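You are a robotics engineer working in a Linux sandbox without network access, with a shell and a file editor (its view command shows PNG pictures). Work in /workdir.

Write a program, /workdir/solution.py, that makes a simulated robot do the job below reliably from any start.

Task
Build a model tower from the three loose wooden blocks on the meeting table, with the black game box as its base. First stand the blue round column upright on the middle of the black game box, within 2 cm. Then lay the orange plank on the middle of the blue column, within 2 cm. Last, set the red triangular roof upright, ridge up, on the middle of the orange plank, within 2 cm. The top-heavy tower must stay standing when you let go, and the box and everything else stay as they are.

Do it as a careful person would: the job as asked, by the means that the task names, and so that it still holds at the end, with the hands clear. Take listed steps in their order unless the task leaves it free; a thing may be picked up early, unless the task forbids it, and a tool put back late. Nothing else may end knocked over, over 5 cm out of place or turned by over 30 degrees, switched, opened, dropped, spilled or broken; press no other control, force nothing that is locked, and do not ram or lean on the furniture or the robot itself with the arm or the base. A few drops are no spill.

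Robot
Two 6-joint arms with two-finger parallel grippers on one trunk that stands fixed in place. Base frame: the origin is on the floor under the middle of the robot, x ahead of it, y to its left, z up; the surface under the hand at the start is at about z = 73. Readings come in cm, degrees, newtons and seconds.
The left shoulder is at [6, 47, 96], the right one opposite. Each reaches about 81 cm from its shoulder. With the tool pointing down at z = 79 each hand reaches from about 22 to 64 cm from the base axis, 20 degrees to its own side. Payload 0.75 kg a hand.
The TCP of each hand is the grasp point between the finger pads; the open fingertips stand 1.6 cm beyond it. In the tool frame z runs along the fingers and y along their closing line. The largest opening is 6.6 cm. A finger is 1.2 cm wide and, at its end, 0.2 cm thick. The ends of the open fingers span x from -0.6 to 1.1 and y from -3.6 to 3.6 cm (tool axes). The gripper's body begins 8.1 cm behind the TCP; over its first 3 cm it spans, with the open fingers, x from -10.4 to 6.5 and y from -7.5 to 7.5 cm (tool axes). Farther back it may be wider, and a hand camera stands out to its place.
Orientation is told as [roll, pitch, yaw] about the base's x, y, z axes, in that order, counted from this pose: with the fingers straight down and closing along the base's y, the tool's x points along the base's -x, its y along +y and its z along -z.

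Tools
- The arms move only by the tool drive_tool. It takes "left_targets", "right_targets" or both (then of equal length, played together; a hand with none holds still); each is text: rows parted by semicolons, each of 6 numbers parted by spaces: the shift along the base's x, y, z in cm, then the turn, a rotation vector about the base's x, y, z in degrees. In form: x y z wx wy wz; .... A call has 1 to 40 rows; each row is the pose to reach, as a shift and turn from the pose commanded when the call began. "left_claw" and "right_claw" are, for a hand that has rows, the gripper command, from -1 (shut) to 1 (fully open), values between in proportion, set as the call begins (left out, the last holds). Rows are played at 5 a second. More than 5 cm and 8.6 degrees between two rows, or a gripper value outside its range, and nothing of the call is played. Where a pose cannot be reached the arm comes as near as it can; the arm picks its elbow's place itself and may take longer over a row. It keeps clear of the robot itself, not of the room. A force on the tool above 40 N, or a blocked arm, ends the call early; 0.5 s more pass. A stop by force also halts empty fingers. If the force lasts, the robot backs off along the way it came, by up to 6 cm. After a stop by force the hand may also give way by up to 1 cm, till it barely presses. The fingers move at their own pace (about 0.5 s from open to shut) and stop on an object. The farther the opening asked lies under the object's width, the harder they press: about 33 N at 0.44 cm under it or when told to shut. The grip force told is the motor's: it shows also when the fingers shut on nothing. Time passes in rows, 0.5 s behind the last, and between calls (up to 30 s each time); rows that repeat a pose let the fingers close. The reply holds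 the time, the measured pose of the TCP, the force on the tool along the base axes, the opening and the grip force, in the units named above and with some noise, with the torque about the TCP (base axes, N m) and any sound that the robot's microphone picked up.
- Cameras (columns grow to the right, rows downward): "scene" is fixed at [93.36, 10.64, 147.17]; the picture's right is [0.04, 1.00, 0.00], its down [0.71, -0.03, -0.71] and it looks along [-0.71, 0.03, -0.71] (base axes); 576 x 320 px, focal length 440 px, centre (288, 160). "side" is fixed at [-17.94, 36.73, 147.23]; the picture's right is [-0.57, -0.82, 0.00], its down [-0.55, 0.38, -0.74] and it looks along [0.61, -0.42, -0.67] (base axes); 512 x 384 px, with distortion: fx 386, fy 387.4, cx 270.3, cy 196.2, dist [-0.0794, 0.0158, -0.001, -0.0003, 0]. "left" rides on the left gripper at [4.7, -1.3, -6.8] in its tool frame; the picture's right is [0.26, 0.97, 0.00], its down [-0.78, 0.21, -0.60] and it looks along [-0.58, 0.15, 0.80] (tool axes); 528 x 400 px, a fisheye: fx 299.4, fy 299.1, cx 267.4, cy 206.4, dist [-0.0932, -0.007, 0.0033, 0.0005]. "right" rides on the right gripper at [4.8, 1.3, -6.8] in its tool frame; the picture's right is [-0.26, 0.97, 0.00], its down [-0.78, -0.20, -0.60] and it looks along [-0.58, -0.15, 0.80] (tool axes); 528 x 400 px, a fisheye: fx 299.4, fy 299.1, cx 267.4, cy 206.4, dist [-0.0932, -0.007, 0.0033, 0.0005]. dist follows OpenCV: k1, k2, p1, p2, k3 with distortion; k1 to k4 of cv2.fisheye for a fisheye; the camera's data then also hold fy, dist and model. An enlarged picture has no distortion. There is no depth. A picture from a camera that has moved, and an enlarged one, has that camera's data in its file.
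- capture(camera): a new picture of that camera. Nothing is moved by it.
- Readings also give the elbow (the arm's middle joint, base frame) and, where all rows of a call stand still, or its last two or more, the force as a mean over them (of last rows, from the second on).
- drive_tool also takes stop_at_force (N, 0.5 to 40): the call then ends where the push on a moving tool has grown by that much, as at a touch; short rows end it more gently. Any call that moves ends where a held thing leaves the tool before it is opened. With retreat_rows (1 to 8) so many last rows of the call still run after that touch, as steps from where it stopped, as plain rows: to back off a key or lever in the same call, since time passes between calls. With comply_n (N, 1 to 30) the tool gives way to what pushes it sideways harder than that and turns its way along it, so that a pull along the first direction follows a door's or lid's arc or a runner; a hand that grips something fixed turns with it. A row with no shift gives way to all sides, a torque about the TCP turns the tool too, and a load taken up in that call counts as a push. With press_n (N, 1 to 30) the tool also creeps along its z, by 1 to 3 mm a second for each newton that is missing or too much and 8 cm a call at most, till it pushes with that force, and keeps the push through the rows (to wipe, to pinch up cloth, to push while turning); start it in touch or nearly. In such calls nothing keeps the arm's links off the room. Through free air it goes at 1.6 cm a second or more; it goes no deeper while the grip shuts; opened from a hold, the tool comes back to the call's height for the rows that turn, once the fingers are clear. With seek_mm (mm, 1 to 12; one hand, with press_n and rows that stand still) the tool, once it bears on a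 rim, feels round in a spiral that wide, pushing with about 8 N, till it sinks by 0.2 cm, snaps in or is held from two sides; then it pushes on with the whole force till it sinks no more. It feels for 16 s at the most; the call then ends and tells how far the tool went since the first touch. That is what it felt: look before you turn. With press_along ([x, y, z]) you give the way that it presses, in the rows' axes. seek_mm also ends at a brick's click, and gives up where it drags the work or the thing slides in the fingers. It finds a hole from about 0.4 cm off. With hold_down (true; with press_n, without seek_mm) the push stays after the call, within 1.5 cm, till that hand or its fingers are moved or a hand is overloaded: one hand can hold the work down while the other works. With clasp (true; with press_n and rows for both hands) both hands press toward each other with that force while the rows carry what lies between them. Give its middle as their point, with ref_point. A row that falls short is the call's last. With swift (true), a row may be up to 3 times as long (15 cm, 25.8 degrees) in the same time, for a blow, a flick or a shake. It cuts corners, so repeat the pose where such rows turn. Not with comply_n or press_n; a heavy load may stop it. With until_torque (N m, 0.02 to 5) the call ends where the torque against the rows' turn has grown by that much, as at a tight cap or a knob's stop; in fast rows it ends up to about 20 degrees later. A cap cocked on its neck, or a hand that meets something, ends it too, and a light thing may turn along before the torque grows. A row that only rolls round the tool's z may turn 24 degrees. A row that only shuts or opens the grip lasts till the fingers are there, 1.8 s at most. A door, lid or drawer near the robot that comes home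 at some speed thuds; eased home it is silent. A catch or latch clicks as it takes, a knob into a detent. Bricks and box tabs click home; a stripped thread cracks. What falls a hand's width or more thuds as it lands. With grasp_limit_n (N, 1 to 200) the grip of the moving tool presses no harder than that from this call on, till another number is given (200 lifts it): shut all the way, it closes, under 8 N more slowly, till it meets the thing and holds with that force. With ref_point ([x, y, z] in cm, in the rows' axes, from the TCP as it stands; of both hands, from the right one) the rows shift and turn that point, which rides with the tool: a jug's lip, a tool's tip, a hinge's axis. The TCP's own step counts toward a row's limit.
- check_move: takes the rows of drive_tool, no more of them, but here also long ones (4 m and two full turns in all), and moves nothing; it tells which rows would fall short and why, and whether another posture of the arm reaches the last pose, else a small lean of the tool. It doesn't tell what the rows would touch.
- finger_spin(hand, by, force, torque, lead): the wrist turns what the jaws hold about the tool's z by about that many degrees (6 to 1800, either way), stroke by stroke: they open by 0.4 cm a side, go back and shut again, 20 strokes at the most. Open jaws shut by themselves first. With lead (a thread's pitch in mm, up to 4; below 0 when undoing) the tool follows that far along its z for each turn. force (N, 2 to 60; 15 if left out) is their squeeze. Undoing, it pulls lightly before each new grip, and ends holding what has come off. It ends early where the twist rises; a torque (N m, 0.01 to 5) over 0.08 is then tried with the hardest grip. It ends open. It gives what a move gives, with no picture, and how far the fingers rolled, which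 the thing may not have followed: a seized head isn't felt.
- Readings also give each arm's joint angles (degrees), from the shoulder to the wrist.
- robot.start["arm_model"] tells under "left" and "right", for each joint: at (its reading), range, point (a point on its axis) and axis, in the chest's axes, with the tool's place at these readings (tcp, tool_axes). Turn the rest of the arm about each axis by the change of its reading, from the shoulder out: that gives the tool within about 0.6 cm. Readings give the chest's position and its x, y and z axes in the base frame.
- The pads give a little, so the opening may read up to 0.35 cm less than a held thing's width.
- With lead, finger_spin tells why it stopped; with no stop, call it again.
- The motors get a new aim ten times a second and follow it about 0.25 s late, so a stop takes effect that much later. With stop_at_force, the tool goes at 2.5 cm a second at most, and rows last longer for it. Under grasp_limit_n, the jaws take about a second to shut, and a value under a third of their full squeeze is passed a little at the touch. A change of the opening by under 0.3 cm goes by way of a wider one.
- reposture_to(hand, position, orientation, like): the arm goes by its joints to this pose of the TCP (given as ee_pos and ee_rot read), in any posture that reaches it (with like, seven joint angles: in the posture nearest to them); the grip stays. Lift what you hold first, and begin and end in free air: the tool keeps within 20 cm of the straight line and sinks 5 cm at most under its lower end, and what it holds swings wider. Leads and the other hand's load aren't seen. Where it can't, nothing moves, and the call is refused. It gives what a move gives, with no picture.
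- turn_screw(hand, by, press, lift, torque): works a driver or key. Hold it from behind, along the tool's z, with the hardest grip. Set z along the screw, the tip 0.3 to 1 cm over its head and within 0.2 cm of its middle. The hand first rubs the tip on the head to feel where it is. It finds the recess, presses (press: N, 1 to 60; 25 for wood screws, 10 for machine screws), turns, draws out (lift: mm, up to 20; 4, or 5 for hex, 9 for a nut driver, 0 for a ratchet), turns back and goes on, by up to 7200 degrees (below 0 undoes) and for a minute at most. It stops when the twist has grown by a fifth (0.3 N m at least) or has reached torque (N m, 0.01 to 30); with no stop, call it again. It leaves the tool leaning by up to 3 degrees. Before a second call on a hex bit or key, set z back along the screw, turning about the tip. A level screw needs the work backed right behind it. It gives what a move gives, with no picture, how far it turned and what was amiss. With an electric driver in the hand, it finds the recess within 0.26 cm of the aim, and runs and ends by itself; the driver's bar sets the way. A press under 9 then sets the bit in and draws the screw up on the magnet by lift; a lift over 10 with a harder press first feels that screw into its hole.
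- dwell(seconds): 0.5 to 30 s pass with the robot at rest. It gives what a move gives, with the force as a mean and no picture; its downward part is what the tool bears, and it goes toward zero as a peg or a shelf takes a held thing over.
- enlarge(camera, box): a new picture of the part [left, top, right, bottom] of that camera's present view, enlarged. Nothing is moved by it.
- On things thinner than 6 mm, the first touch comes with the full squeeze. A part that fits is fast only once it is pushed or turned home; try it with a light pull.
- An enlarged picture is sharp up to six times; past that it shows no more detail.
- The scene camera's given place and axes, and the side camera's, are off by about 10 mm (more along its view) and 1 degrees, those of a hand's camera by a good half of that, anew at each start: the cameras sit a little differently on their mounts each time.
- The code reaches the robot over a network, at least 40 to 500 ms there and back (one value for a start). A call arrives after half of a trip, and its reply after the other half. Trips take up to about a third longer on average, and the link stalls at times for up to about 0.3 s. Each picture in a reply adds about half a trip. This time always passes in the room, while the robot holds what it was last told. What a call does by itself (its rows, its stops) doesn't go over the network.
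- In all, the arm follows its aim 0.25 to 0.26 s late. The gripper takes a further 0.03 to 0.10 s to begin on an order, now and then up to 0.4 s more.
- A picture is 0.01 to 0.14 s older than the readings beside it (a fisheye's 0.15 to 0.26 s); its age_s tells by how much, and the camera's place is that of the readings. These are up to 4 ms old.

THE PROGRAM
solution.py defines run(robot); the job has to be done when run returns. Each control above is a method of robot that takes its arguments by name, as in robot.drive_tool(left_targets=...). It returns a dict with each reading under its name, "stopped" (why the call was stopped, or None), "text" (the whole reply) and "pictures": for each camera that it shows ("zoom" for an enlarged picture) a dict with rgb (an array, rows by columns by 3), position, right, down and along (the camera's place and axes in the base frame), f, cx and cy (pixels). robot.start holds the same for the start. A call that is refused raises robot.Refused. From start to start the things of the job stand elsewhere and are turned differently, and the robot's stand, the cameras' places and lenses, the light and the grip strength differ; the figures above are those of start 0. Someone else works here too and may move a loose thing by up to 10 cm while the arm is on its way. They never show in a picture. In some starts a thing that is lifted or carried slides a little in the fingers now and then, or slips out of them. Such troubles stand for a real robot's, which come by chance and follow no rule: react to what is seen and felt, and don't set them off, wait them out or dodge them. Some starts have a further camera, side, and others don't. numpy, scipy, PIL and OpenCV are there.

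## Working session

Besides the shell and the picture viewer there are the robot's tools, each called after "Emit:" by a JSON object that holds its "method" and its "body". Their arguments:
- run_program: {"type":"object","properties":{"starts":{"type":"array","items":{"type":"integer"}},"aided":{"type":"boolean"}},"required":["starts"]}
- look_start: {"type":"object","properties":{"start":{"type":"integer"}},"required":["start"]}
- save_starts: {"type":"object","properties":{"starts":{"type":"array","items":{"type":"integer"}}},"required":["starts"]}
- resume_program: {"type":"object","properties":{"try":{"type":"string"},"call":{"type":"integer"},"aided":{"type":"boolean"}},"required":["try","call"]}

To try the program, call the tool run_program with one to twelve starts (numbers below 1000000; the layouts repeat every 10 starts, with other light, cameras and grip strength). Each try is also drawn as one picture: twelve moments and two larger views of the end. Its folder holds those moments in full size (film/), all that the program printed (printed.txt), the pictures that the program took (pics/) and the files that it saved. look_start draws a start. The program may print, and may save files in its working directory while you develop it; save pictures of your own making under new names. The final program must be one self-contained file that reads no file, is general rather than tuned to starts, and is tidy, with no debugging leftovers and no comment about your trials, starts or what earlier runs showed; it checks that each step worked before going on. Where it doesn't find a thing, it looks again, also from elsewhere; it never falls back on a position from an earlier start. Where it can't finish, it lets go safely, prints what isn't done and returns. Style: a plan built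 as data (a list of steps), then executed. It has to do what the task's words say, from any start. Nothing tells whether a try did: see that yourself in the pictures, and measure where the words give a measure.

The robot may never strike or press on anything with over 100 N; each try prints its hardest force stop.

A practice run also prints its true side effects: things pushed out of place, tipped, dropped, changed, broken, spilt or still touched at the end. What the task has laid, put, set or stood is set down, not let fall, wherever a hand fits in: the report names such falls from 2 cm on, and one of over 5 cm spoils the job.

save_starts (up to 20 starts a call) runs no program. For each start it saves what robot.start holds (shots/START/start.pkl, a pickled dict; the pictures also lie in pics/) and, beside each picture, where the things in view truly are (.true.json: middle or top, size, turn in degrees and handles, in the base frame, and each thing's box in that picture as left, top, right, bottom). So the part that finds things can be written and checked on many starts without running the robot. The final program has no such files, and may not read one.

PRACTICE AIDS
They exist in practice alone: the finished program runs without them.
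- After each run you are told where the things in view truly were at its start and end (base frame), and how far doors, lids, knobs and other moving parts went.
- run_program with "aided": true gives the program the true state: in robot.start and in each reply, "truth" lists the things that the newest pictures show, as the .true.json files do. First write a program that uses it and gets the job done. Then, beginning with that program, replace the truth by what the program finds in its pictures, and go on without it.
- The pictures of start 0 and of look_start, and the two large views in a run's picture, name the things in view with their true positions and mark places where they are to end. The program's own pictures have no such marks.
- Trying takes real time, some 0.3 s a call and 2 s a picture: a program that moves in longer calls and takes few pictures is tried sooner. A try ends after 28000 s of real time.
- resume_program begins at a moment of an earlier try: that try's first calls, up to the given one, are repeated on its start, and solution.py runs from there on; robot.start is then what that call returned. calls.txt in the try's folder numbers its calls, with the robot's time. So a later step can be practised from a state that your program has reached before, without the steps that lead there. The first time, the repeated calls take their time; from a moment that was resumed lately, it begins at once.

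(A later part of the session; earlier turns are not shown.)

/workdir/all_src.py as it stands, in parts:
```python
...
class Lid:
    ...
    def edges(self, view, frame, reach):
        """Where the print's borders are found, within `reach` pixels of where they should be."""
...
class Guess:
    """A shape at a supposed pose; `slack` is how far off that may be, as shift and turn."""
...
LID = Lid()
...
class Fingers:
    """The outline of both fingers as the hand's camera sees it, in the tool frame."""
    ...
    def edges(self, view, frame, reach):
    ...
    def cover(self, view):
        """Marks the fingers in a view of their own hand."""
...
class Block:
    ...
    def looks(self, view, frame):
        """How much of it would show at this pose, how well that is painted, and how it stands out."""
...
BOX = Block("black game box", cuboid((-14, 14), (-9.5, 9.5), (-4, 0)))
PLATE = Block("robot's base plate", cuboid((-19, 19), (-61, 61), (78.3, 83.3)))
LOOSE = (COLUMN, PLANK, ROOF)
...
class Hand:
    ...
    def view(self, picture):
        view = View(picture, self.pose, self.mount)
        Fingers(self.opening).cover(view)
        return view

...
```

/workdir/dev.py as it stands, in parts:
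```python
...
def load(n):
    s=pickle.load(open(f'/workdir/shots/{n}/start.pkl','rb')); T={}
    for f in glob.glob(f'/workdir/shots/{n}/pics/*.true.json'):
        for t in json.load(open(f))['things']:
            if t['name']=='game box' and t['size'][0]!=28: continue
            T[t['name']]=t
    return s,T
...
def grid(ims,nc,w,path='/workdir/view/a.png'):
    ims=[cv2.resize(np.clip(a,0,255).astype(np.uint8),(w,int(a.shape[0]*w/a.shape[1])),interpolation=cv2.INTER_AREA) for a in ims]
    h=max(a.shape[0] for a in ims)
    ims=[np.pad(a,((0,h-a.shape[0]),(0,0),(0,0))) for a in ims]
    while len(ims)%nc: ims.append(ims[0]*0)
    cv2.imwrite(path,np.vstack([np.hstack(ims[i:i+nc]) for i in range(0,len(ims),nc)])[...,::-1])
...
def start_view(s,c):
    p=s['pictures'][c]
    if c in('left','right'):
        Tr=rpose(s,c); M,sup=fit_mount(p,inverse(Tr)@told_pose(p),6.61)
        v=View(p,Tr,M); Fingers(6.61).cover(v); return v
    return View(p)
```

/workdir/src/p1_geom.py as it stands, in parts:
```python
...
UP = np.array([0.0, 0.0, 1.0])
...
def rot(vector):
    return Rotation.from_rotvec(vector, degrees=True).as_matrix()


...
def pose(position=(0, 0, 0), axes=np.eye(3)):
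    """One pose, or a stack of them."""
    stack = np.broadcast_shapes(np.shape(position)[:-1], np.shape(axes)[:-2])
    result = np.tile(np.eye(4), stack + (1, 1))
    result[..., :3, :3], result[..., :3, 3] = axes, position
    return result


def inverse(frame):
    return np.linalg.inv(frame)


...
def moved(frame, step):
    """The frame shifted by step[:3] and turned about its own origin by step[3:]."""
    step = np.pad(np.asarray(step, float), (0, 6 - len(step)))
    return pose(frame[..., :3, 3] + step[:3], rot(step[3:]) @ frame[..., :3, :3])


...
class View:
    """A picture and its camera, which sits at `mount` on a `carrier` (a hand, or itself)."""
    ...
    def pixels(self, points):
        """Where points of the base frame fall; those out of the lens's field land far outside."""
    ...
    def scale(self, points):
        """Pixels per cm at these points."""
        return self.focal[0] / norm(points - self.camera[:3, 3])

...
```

```bash
cd /workdir && head -60 runs/005_start0/printed.txt | cut -c1-230; ls runs/005_start0 runs/005_start0/pics | head -30; du -sh runs/005_start0
```

```text
  0 survey {'me box': ([44.3, 0.8, 77.0], 138, 0), 'd roof': ([25.7, -12.5, 73.0], 42, 0), ' plank': ([50.1, 17.8, 73.0], 44, 0), 'column': ([42.9, 24.2, 73.0], 0, 0)}
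  0 LEG blue column left cost 0.2 skew 0 [42.9 24.2 75.5] yaw -80 lean 22 d 38.7 q [-38.  31.  89.] 
  0   route r worst 1.0 top 101
  1   route l worst 0.9 top 96
  4    look l aligned True 336/385 roll 6.0 off [ 0.3 -0.4 -0.4  1.8 -0.   0.1] 
  4      inspect blue column True credit 0.72 shown 1.00 pinch [-0.78  4.17 11.22] err [-0.22 -0.09 -0.  ] tilt 0.0/0
 11      eased, miss [-0.01 -0.04 -0.01  0.07 -0.07 -0.42]
 13    look l aligned True 307/361 roll 6.8 off [ 0.2 -0.5 -0.3  1.5  0.3 -0.1] 
 13      inspect blue column True credit 0.59 shown 1.00 pinch [-0.33  0.85  5.21] err [-0.14  0.06 -0.  ] tilt 0.0/0
 16      eased, miss [-0.02  0.03  0.07 -0.17 -0.18 -0.08]
 18    look l aligned True 219/356 roll 6.9 off [ 0.2 -0.5 -0.4  1.4  0.6 -0.2] 
 18      inspect blue column True credit 0.51 shown 1.00 pinch [-0.   -0.12  2.37] err [-0.11  0.12 -0.  ] tilt 0.0/0
 19    shut 3.44
 21    look l aligned True 180/271 roll 6.9 off [ 0.2 -0.5 -0.3  1.3  0.6 -0.2] load 0.54 w 3.44 mid [0.45 0.01 0.93] err [-0.11  0.16  0.06] tilt 1.2/0
 21   place [44.3  0.7 79.4] yaw -82 lean 24 d 53.4 q [-19.  47.  47.]
 21   route l worst 0.1 top 83
 24    look l aligned True 179/189 roll 5.8 off [-0.4 -0.8 -0.2  0.5 -1.   0.5] load 0.78 w 3.44 mid [0.45 0.02 0.94] err [-0.09  0.11  0.08] tilt 1.3/2
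 32      eased, miss [-0.09 -0.03  0.07 -0.13 -0.02 -0.31]
 34    look l aligned True 140/174 roll 6.0 off [-0.4 -0.9 -0.3  0.7 -1.1  0.5] load 0.75 w 3.44 mid [0.44 0.02 0.94] err [-0.09 -0.01  0.02] tilt 0.4/1
 36      eased, miss [-0.05 -0.01 -0.04 -0.04  0.4  -0.07]
 38    look l aligned True 136/172 roll 6.0 off [-0.4 -0.9 -0.3  0.8 -1.1  0.5] load 0.75 w 3.44 mid [0.45 0.02 0.93] err [-0.11  0.01  0.05] tilt 0.5/2
 40    lowered True miss,gap,tilt [0.02 0.43 0.51] end [0.02 0.02 0.1 ]
 44    look l aligned True 238/252 roll 5.8 off [-0.2 -0.8 -0.2  1.2 -1.2  0.6] 
 44      inspect blue column True credit 0.77 shown 1.00 pinch [-0.97  4.73  9.27] err [-0.08 -0.02 -0.  ] tilt 0.0/0
 44   put True [0.03, inf, inf]
 44 LEG orange plank left cost 1.6 skew 0 [50.1 17.8 74. ] yaw 44 lean 15 d 52.0 q [ 18.  57. -93.] 
 44   route l worst 0.0 top 86
 47    look l aligned False - roll 5.8 off [-0.2 -0.8 -0.2  1.2 -1.2  0.6] 
 47      inspect orange plank True credit 0.77 shown 1.00 pinch [-3.03 -0.73 10.82] err [-1.18  0.34 -0.  ] tilt 0.0/0
 56      eased, miss [-0.08 -0.03  0.04  0.1   0.05 -0.37]
 58    look l aligned False - roll 5.8 off [-0.3 -0.8  0.1  1.4 -1.3  0.6] 
 58      inspect orange plank True credit 0.92 shown 1.00 pinch [-1.05  0.23  3.89] err [-0.8   0.33 -0.  ] tilt 0.0/0
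 65      eased, miss [-0.   -0.06  0.17 -0.05 -0.11 -0.24]
 67    look l aligned False - roll 5.8 off [-0.3 -0.9  0.2  2.  -2.2  0.6] 
 67      inspect orange plank False credit 0.42 shown 1.00 pinch [-0.01  0.14  0.84] err [-0.7  0.3 -0. ] tilt 0.0/0
Trouble: the orange plank is not where it was seen.
 68   route l worst 0.1 top 101
The box has been moved.
The box has been moved.
 75 survey {'me box': ([46.2, 0.4, 77.0], 137, 0), 'd roof': ([25.7, -12.5, 73.0], 42, 0), ' plank': ([50.1, 17.8, 73.0], 42, 0), 'column': ([46.2, 0.4, 77.0], -2, 0)}
 75 LEG orange plank left cost 1.9 skew 0 [50.1 17.8 74. ] yaw 42 lean 22 d 51.5 q [ 27.  56. -99.] 
 75   route l worst 0.1 top 104
 78    look l aligned False 0/40 roll 5.4 off [-0.3 -0.9  0.2  2.4 -2.   0.5] 
 78      inspect orange plank True credit 0.94 shown 1.00 pinch [-4.08 -0.73  9.99] err [-3.2  1.  -0. ] tilt 0.0/0
 85      eased, miss [-0.08 -0.07  0.01  0.2  -0.14 -0.06]
 87    look l aligned False - roll 5.7 off [-0.3 -1.   0.2  2.3 -2.5  0.4] 
 87      inspect orange plank True credit 0.75 shown 1.00 pinch [-1.1   0.31  3.72] err [-2.92  0.86 -0.  ] tilt 0.0/0
 90      eased, miss [-0.05  0.07  0.05  0.2  -0.14 -0.26]
 92    look l aligned False - roll 5.6 off [-0.3 -1.   0.2  2.  -2.6  0.3] 
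 92      inspect orange plank False credit 0.38 shown 0.93 pinch [-0.15 -0.01  0.93] err [-2.74  0.9  -0.  ] tilt 0.0/0
Trouble: the orange plank is not where it was seen.
 93   route l worst 0.1 top 101
The box has been moved.
The box has been moved.
100 survey {'me box': ([46.3, 0.2, 77.0], 137, 0), 'd roof': ([25.7, -12.5, 73.0], 42, 0), ' plank': ([52.3, 17.6, 73.0], 42, 0), 'column': ([46.3, 0.2, 77.0], -3, 0)}
100 LEG orange plank left cost 1.9 skew 0 [52.3 17.6 74. ] yaw 42 lean 22 d 53.4 q [ 26.  59. -96.] 
100   route l worst 0.1 top 104
103    look l aligned False - roll 5.7 off [-0.3 -1.   0.2  2.5 -2.2  0.2] 
103      inspect orange plank True credit 0.53 shown 1.00 pinch [-3.77 -2.52 10.16] err [-2.7   1.93 -0.  ] tilt 0.0/0
Trouble: the orange plank lies elsewhere than planned for.
runs/005_start0:
calls.txt
film
film.png
log.pkl
pics
printed.txt
solution.py

runs/005_start0/pics:
000_left.json
000_left.png
000_right.json
000_right.png
000_scene.json
000_scene.png
000_side.json
000_side.png
005_left.json
005_left.png
016_left.json
016_left.png
021_left.json
021_left.png
025_left.json
025_left.png
029_left.json
029_left.png
040_left.json
040_left.png
94M	runs/005_start0
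```

View /workdir/runs/005_start0/film.png

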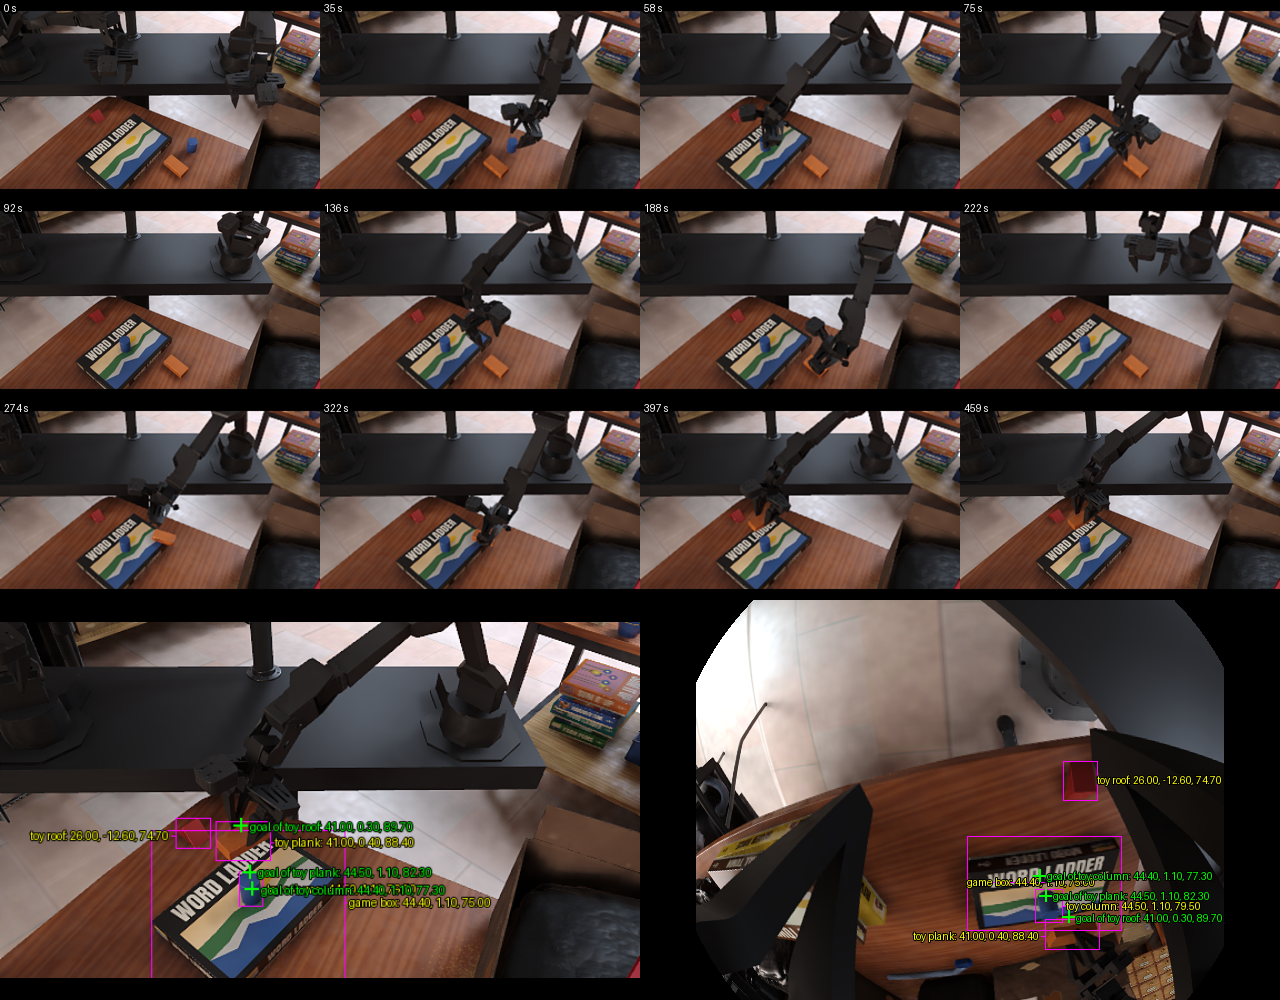

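```bash
cd /workdir && cat >> dev.py <<'E'

NB={b.name:b for b in (*LOOSE,BOX,PLATE)}
def looks_of(run):
    """yields dict(call, picture, state, truth, inspect) for each look of a run"""
    log=pickle.load(open(glob.glob(f'/workdir/runs/{run}*/log.pkl')[0],'rb')); out=[]; n=0; pic=None
    for e in log:
        if e[0]=='call':
            n+=1
            if e[1]=='capture': pic=e[3]['pictures'][e[2]['camera']]; tr=e[3].get('truth')
        elif e[0]=='look': out.append(dict(call=n,pic=pic,st=e[1],truth=tr,inspect=None))
        elif e[0]=='inspect': out[-1]['inspect']=e[1:]
    return out
def view_of(L,after=True):
    st=L['st']; c=st['after'] if after else moved(st['reading']@pose(axes=rot(st['roll']*UP)),st['offset'])
    v=View(L['pic'],c,st['mount']); Fingers(st['opening']).cover(v); v.screens={NB[k]:p for k,p in st['poses'].items()}
    if st['load']: v.held=NB[st['load']],st['hold2']
    return v
def draw(view,guesses,label='',k=2,gamma=.7):
    im=cv2.resize(255*(np.clip(view.rgb,0,255)/255)**gamma,None,fx=k,fy=k).astype(np.uint8)
    cs,_=cv2.findContours(np.uint8(view.fingers),cv2.RETR_LIST,cv2.CHAIN_APPROX_SIMPLE)
    cv2.drawContours(im,[c*k for c in cs],-1,(0,255,255),1)
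    for g in guesses:
        e=g.shape.edges(view,g.pose,4); tol=np.maximum(1.5,.09*view.scale(e.points))
        for p,o,w,t in zip(view.pixels(e.points),e.offsets,e.weights,tol):
            cv2.circle(im,tuple(np.int32((p+.5)*k)),2,(0,255,0) if abs(o)<t and w>.15 else (255,255,0) if w>.15 else (255,0,255),-1)
    cv2.putText(im,label,(5,30),0,1,(255,255,0),2)
    return im
E
cat > t_looks.py <<'E'
from dev import *
want=[int(a) for a in sys.argv[2:]]; ims=[]
for L in looks_of(sys.argv[1]):
    if L['call'] not in want: continue
    v=view_of(L); st=L['st']; ins=L['inspect']; extra=[]
    im=None
    gs=[Guess(LID,v.screens[BOX])]
    if st['load']: gs.append(Guess(NB[st['load']],v.carrier@st['hold2']))
    if ins: gs.append(Guess(NB[ins[0]],v.carrier@inverse(ins[2])@ins[1])); print(L['call'],ins[3],gs[-1].shape.looks(v,gs[-1].pose))
    ims.append(draw(v,gs,str(L['call'])))
grid(ims,3 if len(ims)>4 else 2,660 if len(ims)>4 else 1000)
E
python t_looks.py 005 13 18 21 38 67 92
```

```text
13 0.5925926 (np.float64(1.0), np.float32(0.9824899), np.float32(2.0839224))
18 0.50617284 (np.float64(1.0), np.float32(0.9339344), np.float32(1.6971728))
67 0.41964698 (np.float64(1.0), np.float32(1.0), np.float32(0.76415604))
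92 0.38349792 (np.float64(0.9266666666666666), np.float32(1.0), np.float32(0.75339586))
```

View /workdir/view/a.png

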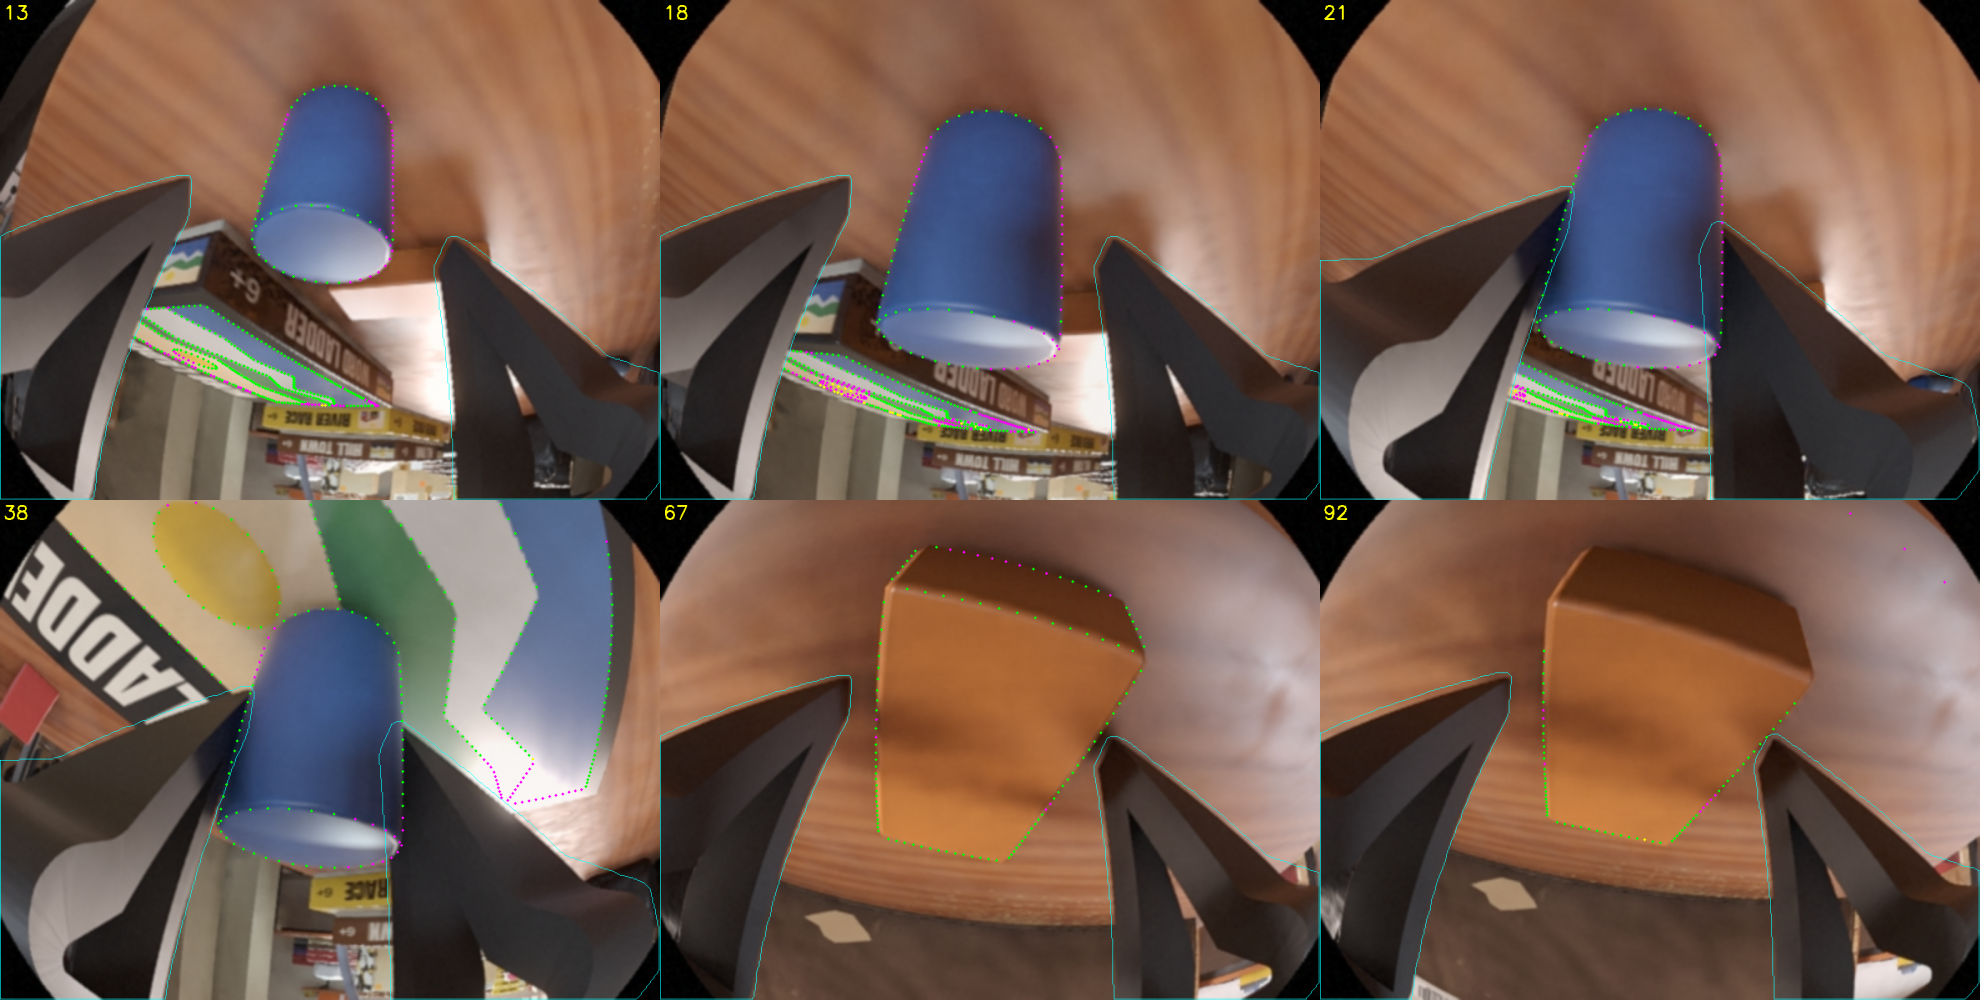

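```bash
cd /workdir && cat mk.sh && wc -l src/*.py && cat src/p1_geom.py src/p2_lid.py
```

```text
#!/bin/bash
cd /workdir; if [ "$1" = final ]; then cat src/p[0-9]*.py > solution.py; else cat src/p[0-9]*.py src/rec.py > solution.py; fi; python -c "import solution" && wc -l solution.py
   31 src/base0.py
   34 src/exp1.py
  207 src/p1_geom.py
  218 src/p2_lid.py
   49 src/p3_fingers.py
  233 src/p4_blocks.py
   59 src/p5_room.py
  164 src/p6_arm.py
  178 src/p7_plan.py
  340 src/p8_job.py
   62 src/rec.py
 1575 total
"""Builds a tower on the black game box: blue column, orange plank, red roof.

The arms' readings are a few degrees off, so every grasp and every set-down is steered by the
hand's own camera: the known shapes of the blocks and the print on the box's lid are fitted to
its pictures, which gives the true pose of the hand against the work.

Lengths are in cm, angles in degrees, poses are 4 x 4 matrices in the base frame.
"""
from dataclasses import dataclass
from itertools import product

import cv2
import numpy as np
from scipy.ndimage import distance_transform_edt, gaussian_filter, gaussian_filter1d, map_coordinates
from scipy.spatial import ConvexHull
from scipy.spatial.transform import Rotation

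TABLE_Z = 73.0
BOX_SIZE = np.array([28.0, 19.0, 4.0])
LID_Z = TABLE_Z + BOX_SIZE[2]
WORK_MIDDLE = np.array([45.0, 0.0])
UP = np.array([0.0, 0.0, 1.0])
FINGERS_DOWN = np.diag([-1.0, 1.0, -1.0])


class Trouble(Exception):
    """A step did not work out; the message tells what was seen or felt."""


# ---------------------------------------------------------------- geometry

def rot(vector):
    return Rotation.from_rotvec(vector, degrees=True).as_matrix()


def turn_of(matrix):
    return Rotation.from_matrix(matrix).as_rotvec(degrees=True)


def pose(position=(0, 0, 0), axes=np.eye(3)):
    """One pose, or a stack of them."""
    stack = np.broadcast_shapes(np.shape(position)[:-1], np.shape(axes)[:-2])
    result = np.tile(np.eye(4), stack + (1, 1))
    result[..., :3, :3], result[..., :3, 3] = axes, position
    return result


def inverse(frame):
    return np.linalg.inv(frame)


def apply(frame, points):
    """Points of a frame in the base frame; with a stack of frames, for each of them."""
    points = np.asarray(points, float)
    origin = frame[..., None, :3, 3] if frame.ndim > 2 and points.ndim > 1 else frame[..., :3, 3]
    return points @ np.swapaxes(frame[..., :3, :3], -1, -2) + origin


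def moved(frame, step):
    """The frame shifted by step[:3] and turned about its own origin by step[3:]."""
    step = np.pad(np.asarray(step, float), (0, 6 - len(step)))
    return pose(frame[..., :3, 3] + step[:3], rot(step[3:]) @ frame[..., :3, :3])


def step_between(start, end):
    return np.r_[end[:3, 3] - start[:3, 3], turn_of(end[:3, :3] @ start[:3, :3].T)]


def norm(vectors):
    return np.linalg.norm(vectors, axis=-1)


def unit(vectors):
    return vectors / np.maximum(norm(vectors), 1e-9)[..., None]


def wrap(angle, period=360.0):
    return (angle + period / 2) % period - period / 2


def bearing(vector):
    return np.degrees(np.arctan2(vector[..., 1], vector[..., 0]))


def angle_about(axis, start, end):
    return np.degrees(np.arctan2(np.sum(np.cross(start, end) * axis, -1), np.sum(start * end, -1)))


def tilt_of(direction):
    return np.degrees(np.arccos(np.clip(direction[..., 2], -1, 1)))


def along_line(start, end, spacing, trim=0.0):
    """Evenly spread points of a segment, and its direction at each of them."""
    start, end = np.asarray(start, float), np.asarray(end, float)
    length, direction = norm(end - start), unit(end - start)
    count = max(1, round((length - 2 * trim) / spacing))
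    marks = trim + (np.arange(count) + 0.5) / count * (length - 2 * trim)
    return start + marks[:, None] * direction, np.tile(direction, (count, 1))


# ---------------------------------------------------------------- pictures

class View:
    """A picture and its camera, which sits at `mount` on a `carrier` (a hand, or itself)."""

    def __init__(self, picture, carrier=None, mount=np.eye(4)):
        self.rgb = cv2.GaussianBlur(picture["rgb"].astype(np.float32), (0, 0), 0.7)
        self.size = np.array(self.rgb.shape[1::-1])
        self.focal = np.array([picture["f"], picture.get("fy", picture["f"])], float)
        self.centre = np.array([picture["cx"], picture["cy"]]) - 0.5
        self.dist = np.asarray(picture.get("dist", np.zeros(5)), float)
        self.fisheye = picture.get("model") == "fisheye"
        self.carrier = told_pose(picture) if carrier is None else carrier
        self.mount = mount
        self.dark_rim = np.zeros(self.rgb.shape[:2], bool)
        if self.fisheye:
            rows, columns = np.indices(self.dark_rim.shape)
            self.dark_rim = np.hypot(columns - self.centre[0], rows - self.centre[1]) > 0.93 * self.focal[0]
        self.fingers = np.zeros_like(self.dark_rim)     # pixels that show the camera's own fingers
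        self.opening = 0.0                              # their gap, in which they hide nothing
        self.held = None                                # a block in the carrier, with its pose there
        self.screens = {}                               # poses of the blocks that may hide others

    @property
    def camera(self):
        return self.carrier @ self.mount

    def pixels(self, points):
        """Where points of the base frame fall; those out of the lens's field land far outside."""
        local = apply(inverse(self.camera), points)
        radius = np.maximum(norm(local[..., :2]), 1e-9)
        angle = np.arctan2(radius, local[..., 2])
        if self.fisheye:
            flat = local[..., :2] * (self._fisheye_radius(np.minimum(angle, 1.7)) / radius)[..., None]
        else:
            flat = local[..., :2] * (np.tan(np.minimum(angle, 1.1)) / radius)[..., None]
            flat = self._distorted(flat)
        return flat * self.focal + self.centre

    def rays(self, pixels):
        """Directions in the base frame that the pixels look along."""
        seen = (np.asarray(pixels, float) - self.centre) / self.focal
        if self.fisheye:
            radius = np.maximum(norm(seen), 1e-9)
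            angle = radius.copy()
            for _ in range(12):
                angle = np.minimum(angle + radius - self._fisheye_radius(angle), 1.5)
            flat = seen * (np.tan(angle) / radius)[..., None]
        else:
            flat = seen
            for _ in range(8):
                flat = flat + seen - self._distorted(flat)
        local = np.concatenate([flat, np.ones_like(flat[..., :1])], axis=-1)
        return unit(local) @ self.camera[:3, :3].T

    def on_level(self, pixels, height):
        """The points at that height which the pixels show."""
        rays, eye = self.rays(pixels), self.camera[:3, 3]
        return eye + rays * ((height - eye[2]) / np.minimum(rays[..., 2], -1e-3))[..., None]

    def shows(self, pixels, points=None):
        """Whether the pixels, which are to show these points, lie in the picture and are not covered."""
        inside = np.all((pixels >= 1) & (pixels <= self.size - 2), axis=-1)
        column, row = np.moveaxis(np.clip(pixels + 0.5, 0, self.size - 1).astype(int), -1, 0)
        covered = self.fingers[row, column]
        if points is not None:
            covered = covered & (abs(apply(inverse(self.carrier), points)[..., 1]) > self.opening / 2 + 0.4)
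        return inside & ~covered & ~self.dark_rim[row, column]

    def sees(self, points, shape=None):
        """Whether no known thing, other than their own shape, stands before the points."""
        clear = np.ones(points.shape[:-1], bool)
        held = {self.held[0]: self.carrier @ self.held[1]} if self.held else {}
        for block, frame in {**self.screens, **held}.items():
            if block is not shape:
                clear &= ~block.covers(frame, self.camera[:3, 3], points)
        return clear

    def scale(self, points):
        """Pixels per cm at these points."""
        return self.focal[0] / norm(points - self.camera[:3, 3])

    def sample(self, pixels, image=None):
        image = self.rgb if image is None else image
        where = [pixels[..., 1], pixels[..., 0]]
        if image.ndim == 2:
            return map_coordinates(image, where, order=1, mode="nearest")
        return np.stack([self.sample(pixels, image[..., c]) for c in range(image.shape[2])], -1)

    def _fisheye_radius(self, angle):
        return angle * np.polyval([*self.dist[3::-1], 1.0], angle ** 2)

    def _distorted(self, flat):
        k1, k2, p1, p2, k3 = self.dist
        x, y = flat[..., 0], flat[..., 1]
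        r2 = x * x + y * y
        gain = np.polyval([k3, k2, k1, 1.0], r2)
        return np.stack([x * gain + 2 * p1 * x * y + p2 * (r2 + 2 * x * x),
                         y * gain + p1 * (r2 + 2 * y * y) + 2 * p2 * x * y], -1)


def told_pose(picture):
    axes = np.column_stack([picture["right"], picture["down"], picture["along"]])
    return pose(picture["position"], Rotation.from_matrix(axes).as_matrix())


# ---------------------------------------------------------------- the box's lid

class Lid:
    """The print on the lid, from the lid's middle: x along the title, y toward it."""

    BLACK, SKY, SUN, TITLE = (40, 40, 40), (225, 195, 150), (225, 180, 60), (130, 128, 122)
    HILLS = [(60, 115, 65), (205, 205, 200), (50, 85, 150)]
    STATIONS = [-12.55, -8.33, -4.05, 0.1, 4.35, 8.6, 12.75]
    RIDGES = [[3.87] * 7,
              [-0.5, -0.35, 0.2, -0.62, -1.75, -0.33, -0.97],
              [-3.47, -3.3, -2.05, -3.55, -2.95, -1.6, -2.25],
              [-3.47, -5.25, -3.42, -5.92, -5.33, -6.12, -5.45],
              [-8.42] * 7]
    SUN_MIDDLE, SUN_RADII = np.array([3.85, 1.15]), np.array([2.3, 1.25])
    TITLE_CORNERS = [(-10.7, 4.95), (10.95, 4.95), (10.95, 8.65), (-10.7, 8.65)]

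    def __init__(self):
        ridges = [np.column_stack([self.STATIONS, ridge]) for ridge in self.RIDGES]
        bands = [self.BLACK, self.SKY, *self.HILLS, self.BLACK]
        angles = np.linspace(0, 2 * np.pi, 25)
        sun = self.SUN_MIDDLE + self.SUN_RADII * np.column_stack([np.cos(angles), np.sin(angles)])
        self.patches = [(np.vstack([upper, lower[::-1]]), colour)
                        for upper, lower, colour in zip(ridges, ridges[1:], bands[1:])]
        self.patches += [(sun, self.SUN), (np.array(self.TITLE_CORNERS), self.TITLE)]
        borders = [(ridge, above, below) for ridge, above, below in zip(ridges, bands, bands[1:])]
        for upper, lower, colour in zip(ridges, ridges[1:], bands[1:]):
            borders += [([upper[0], lower[0]], colour, self.BLACK),
                        ([upper[-1], lower[-1]], self.BLACK, colour)]
        borders.append((sun, self.SUN, self.SKY))
        rows = []
        for line, left, right in borders:
            for start, end in zip(line, line[1:]):
                if norm(end - start) > 0.2:
                    points, tangents = along_line([*start, 0], [*end, 0], 0.4, trim=0.05)
                    rows += [(p, t, left, right) for p, t in zip(points, tangents)]
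        self.points, self.tangents, self.left, self.right = (np.array(c, float) for c in zip(*rows))

    def template(self, cell):
        """The lid seen from above, rows along y and columns along x."""
        fine = 8 / cell
        width, height = np.round(BOX_SIZE[:2] / cell).astype(int)
        image = np.full((height * 8, width * 8, 3), self.BLACK, np.float32)
        for corners, colour in self.patches:
            cv2.fillPoly(image, [np.int32((corners + BOX_SIZE[:2] / 2) * fine)], colour)
        return cv2.resize(image, (width, height), interpolation=cv2.INTER_AREA)

    def edges(self, view, frame, reach):
        """Where the print's borders are found, within `reach` pixels of where they should be."""
        scan = Scan(view, apply(frame, self.points), self.tangents @ frame[:3, :3].T, reach, BOX)
        left, right = self.left[scan.kept], self.right[scan.kept]
        wanted = unit(left - right)[:, None]
        contrast = scan.ahead(scan.colours) - scan.behind(scan.colours)
        likeness = np.sum(unit(contrast) * wanted, -1)
        for side, colour in ((scan.ahead, left), (scan.behind, right)):
            likeness -= 0.5 * np.maximum(0, norm(tint(side(scan.colours)) - tint(colour)[:, None]) - 0.3)
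        return scan.best(np.sum(scan.slope * wanted, -1), np.clip((likeness - 0.7) / 0.2, 0, 1))


def tint(colours):
    """Colours apart from their brightness; dark ones count as grey."""
    mean = colours.mean(-1, keepdims=True)
    return (colours - mean) / (mean + 40)


# ---------------------------------------------------------------- fitting shapes to pictures

FIRM = (1e-3,) * 6


@dataclass
class Edges:
    """Points of a shape, and how far along the normals they were found in a picture."""
    points: np.ndarray
    normals: np.ndarray
    offsets: np.ndarray
    weights: np.ndarray


class Scan:
    """Colour profiles across a shape's edges; they run to the left of each edge's direction."""

    SIDE = 3

    def __init__(self, view, points, tangents, reach, shape=None):
        pixels = view.pixels(points)
        self.kept = view.shows(pixels, points) & view.sees(points, shape)
        self.points, pixels = points[self.kept], pixels[self.kept]
        way = unit(view.pixels(self.points + 0.05 * tangents[self.kept]) - pixels)
        self.normals = np.column_stack([way[:, 1], -way[:, 0]])
        self.reach = reach
        self.marks = np.arange(-reach - self.SIDE, reach + self.SIDE + 1.0)
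        self.pixels = pixels[:, None] + self.marks[:, None] * self.normals[:, None]
        self.colours = view.sample(self.pixels)
        self.slope = gaussian_filter1d(self.colours, 0.8, axis=1, order=1, mode="nearest")
        shown = view.shows(self.pixels, self.points[:, None])
        self.usable = shown & self.ahead(shown) & self.behind(shown) & (abs(self.marks) <= reach)

    def ahead(self, values):
        return np.roll(values, -self.SIDE, axis=1)

    def behind(self, values):
        return np.roll(values, self.SIDE, axis=1)

    def best(self, strength, likeness):
        """Each profile's most fitting peak of strength."""
        before, after = np.roll(strength, 1, axis=1), np.roll(strength, -1, axis=1)
        peak = self.usable & (strength >= before) & (strength > after) & (strength > 1.5)
        quality = peak * likeness * strength ** 2 / (strength ** 2 + 5.0 ** 2)
        chosen = np.argmax(quality * np.exp(-0.7 * (self.marks / self.reach) ** 2), axis=1)
        at = np.arange(len(chosen)), chosen
        bend = np.minimum(before[at] - 2 * strength[at] + after[at], -1e-6)
        offsets = self.marks[chosen] + np.clip(0.5 * (before[at] - after[at]) / bend, -0.5, 0.5)
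        return Edges(self.points, self.normals, offsets, quality[at])


@dataclass
class Guess:
    """A shape at a supposed pose; `slack` is how far off that may be, as shift and turn."""
    shape: object
    pose: np.ndarray
    slack: tuple = FIRM
    support: float = 0.0        # after a fit: the share of its visible edges that were found
    found: int = 0              # after a fit: the number of edge points that were found
    sought: int = 0             # after a fit: the number of edge points in view


def fit(view, guesses, view_slack=FIRM, reaches=(12, 8, 5, 3, 3)):
    """Moves the view's carrier and the guesses, within their slack, till the edges agree."""
    priors = [view.carrier] + [guess.pose for guess in guesses]
    firmness = 1 / np.concatenate([view_slack] + [guess.slack for guess in guesses]) ** 2
    for reach in reaches:
        matches = [guess.shape.edges(view, guess.pose, reach) for guess in guesses]
        jacobian = np.vstack([_sensitivity(view, guesses, index, edges)
                              for index, edges in enumerate(matches)])
        offsets = np.concatenate([edges.offsets for edges in matches])
        weights = np.concatenate([edges.weights for edges in matches]) / 3.0 ** 2
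        frames = [view.carrier] + [guess.pose for guess in guesses]
        drift = np.concatenate([step_between(*pair) for pair in zip(priors, frames)])
        step = np.zeros(len(firmness))
        for scale in np.geomspace(0.7 * reach, max(0.7, 0.12 * reach), 6):
            trust = weights / (1 + ((offsets - jacobian @ step) / scale) ** 2) ** 1.5 / max(1, scale)
            step = np.linalg.solve(jacobian.T * trust @ jacobian + np.diag(firmness),
                                   jacobian.T * trust @ offsets - firmness * drift)
        view.carrier = moved(view.carrier, step[:6])
        for index, guess in enumerate(guesses):
            guess.pose = moved(guess.pose, step[6 + 6 * index:12 + 6 * index])
    for guess in guesses:
        edges = guess.shape.edges(view, guess.pose, 4)
        near = abs(edges.offsets) < np.maximum(1.5, 0.09 * view.scale(edges.points))
        guess.found, guess.sought = int(np.sum(near & (edges.weights > 0.15))), len(near)
        guess.support = guess.found / max(1, guess.sought)


def _sensitivity(view, guesses, index, edges):
    """How each edge point moves along its normal with the carrier's and the guesses' poses."""
    here = view.pixels(edges.points)
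    pull = np.column_stack([np.sum((view.pixels(edges.points + 0.01 * axis) - here) * edges.normals, -1)
                            for axis in np.eye(3)]) / 0.01

    def about(frame):
        return np.hstack([pull, np.radians(np.cross(edges.points - frame[:3, 3], pull))])

    rows = np.zeros((len(pull), 6 + 6 * len(guesses)))
    rows[:, :6] = -about(view.carrier)
    rows[:, 6 + 6 * index:12 + 6 * index] = about(guesses[index].pose)
    return rows


LID = Lid()


def top_view(view, middle, half, cell, height, shape):
    """The picture laid onto a level square, rows along y and columns along x, and what it shows."""
    marks = np.arange(-half + cell / 2, half, cell)
    x, y = np.meshgrid(middle[0] + marks, middle[1] + marks)
    points = np.stack([x, y, np.full_like(x, height)], -1)
    pixels = view.pixels(points)
    return view.sample(pixels).astype(np.float32), view.shows(pixels, points) & view.sees(points, shape)


def lid_candidates(view, middle, half, cell=0.5):
    """The likeliest poses of the lid in a view, from matching its print at every turn."""
    def relief(colours, shown):
        layers = np.dstack([2 * tint(colours), np.log(colours.mean(-1) + 40)]).astype(np.float32)
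        weight = np.float32(shown)[..., None]

        def around(values):
            return (cv2.GaussianBlur(values * weight, (0, 0), 2 / cell)
                    / (cv2.GaussianBlur(weight, (0, 0), 2 / cell)[..., None] + 1e-3))

        layers = (layers - around(layers)) * weight
        return layers / np.sqrt(around(layers ** 2).sum(-1, keepdims=True) + 0.1 ** 2)

    image = relief(*top_view(view, middle, half, cell, LID_Z, BOX))
    template = LID.template(cell)
    template = relief(template, np.ones(template.shape[:2]))
    centre = (len(image) - 1) / 2
    peaks = []
    for yaw in range(0, 360, 5):
        turned = cv2.warpAffine(image, cv2.getRotationMatrix2D((centre, centre), yaw, 1), image.shape[:2])
        _, score, _, corner = cv2.minMaxLoc(cv2.matchTemplate(turned, template, cv2.TM_CCORR))
        offset = (np.add(corner, (np.array(template.shape[1::-1]) - 1) / 2) - centre) * cell
        peaks.append((score, pose([*middle[:2], LID_Z], rot([0, 0, yaw])) @ pose([*offset, 0])))
    return [frame for _, frame in sorted(peaks, key=lambda peak: -peak[0])[:6]]


def find_lid(view, view_slack, middle=WORK_MIDDLE, half=55):
    """The lid as fitted in this view, whose carrier is corrected on the way; None if not there."""
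    told = view.carrier
    for frame in lid_candidates(view, middle, half):
        guess = Guess(LID, frame, (3, 3, 1e-3, 1e-3, 1e-3, 8))
        fit(view, [guess], view_slack, (16, 12, 8, 5, 3, 3))
        if guess.found >= 100 and guess.support >= 0.5:
            return guess
        view.carrier = told
    return None
```

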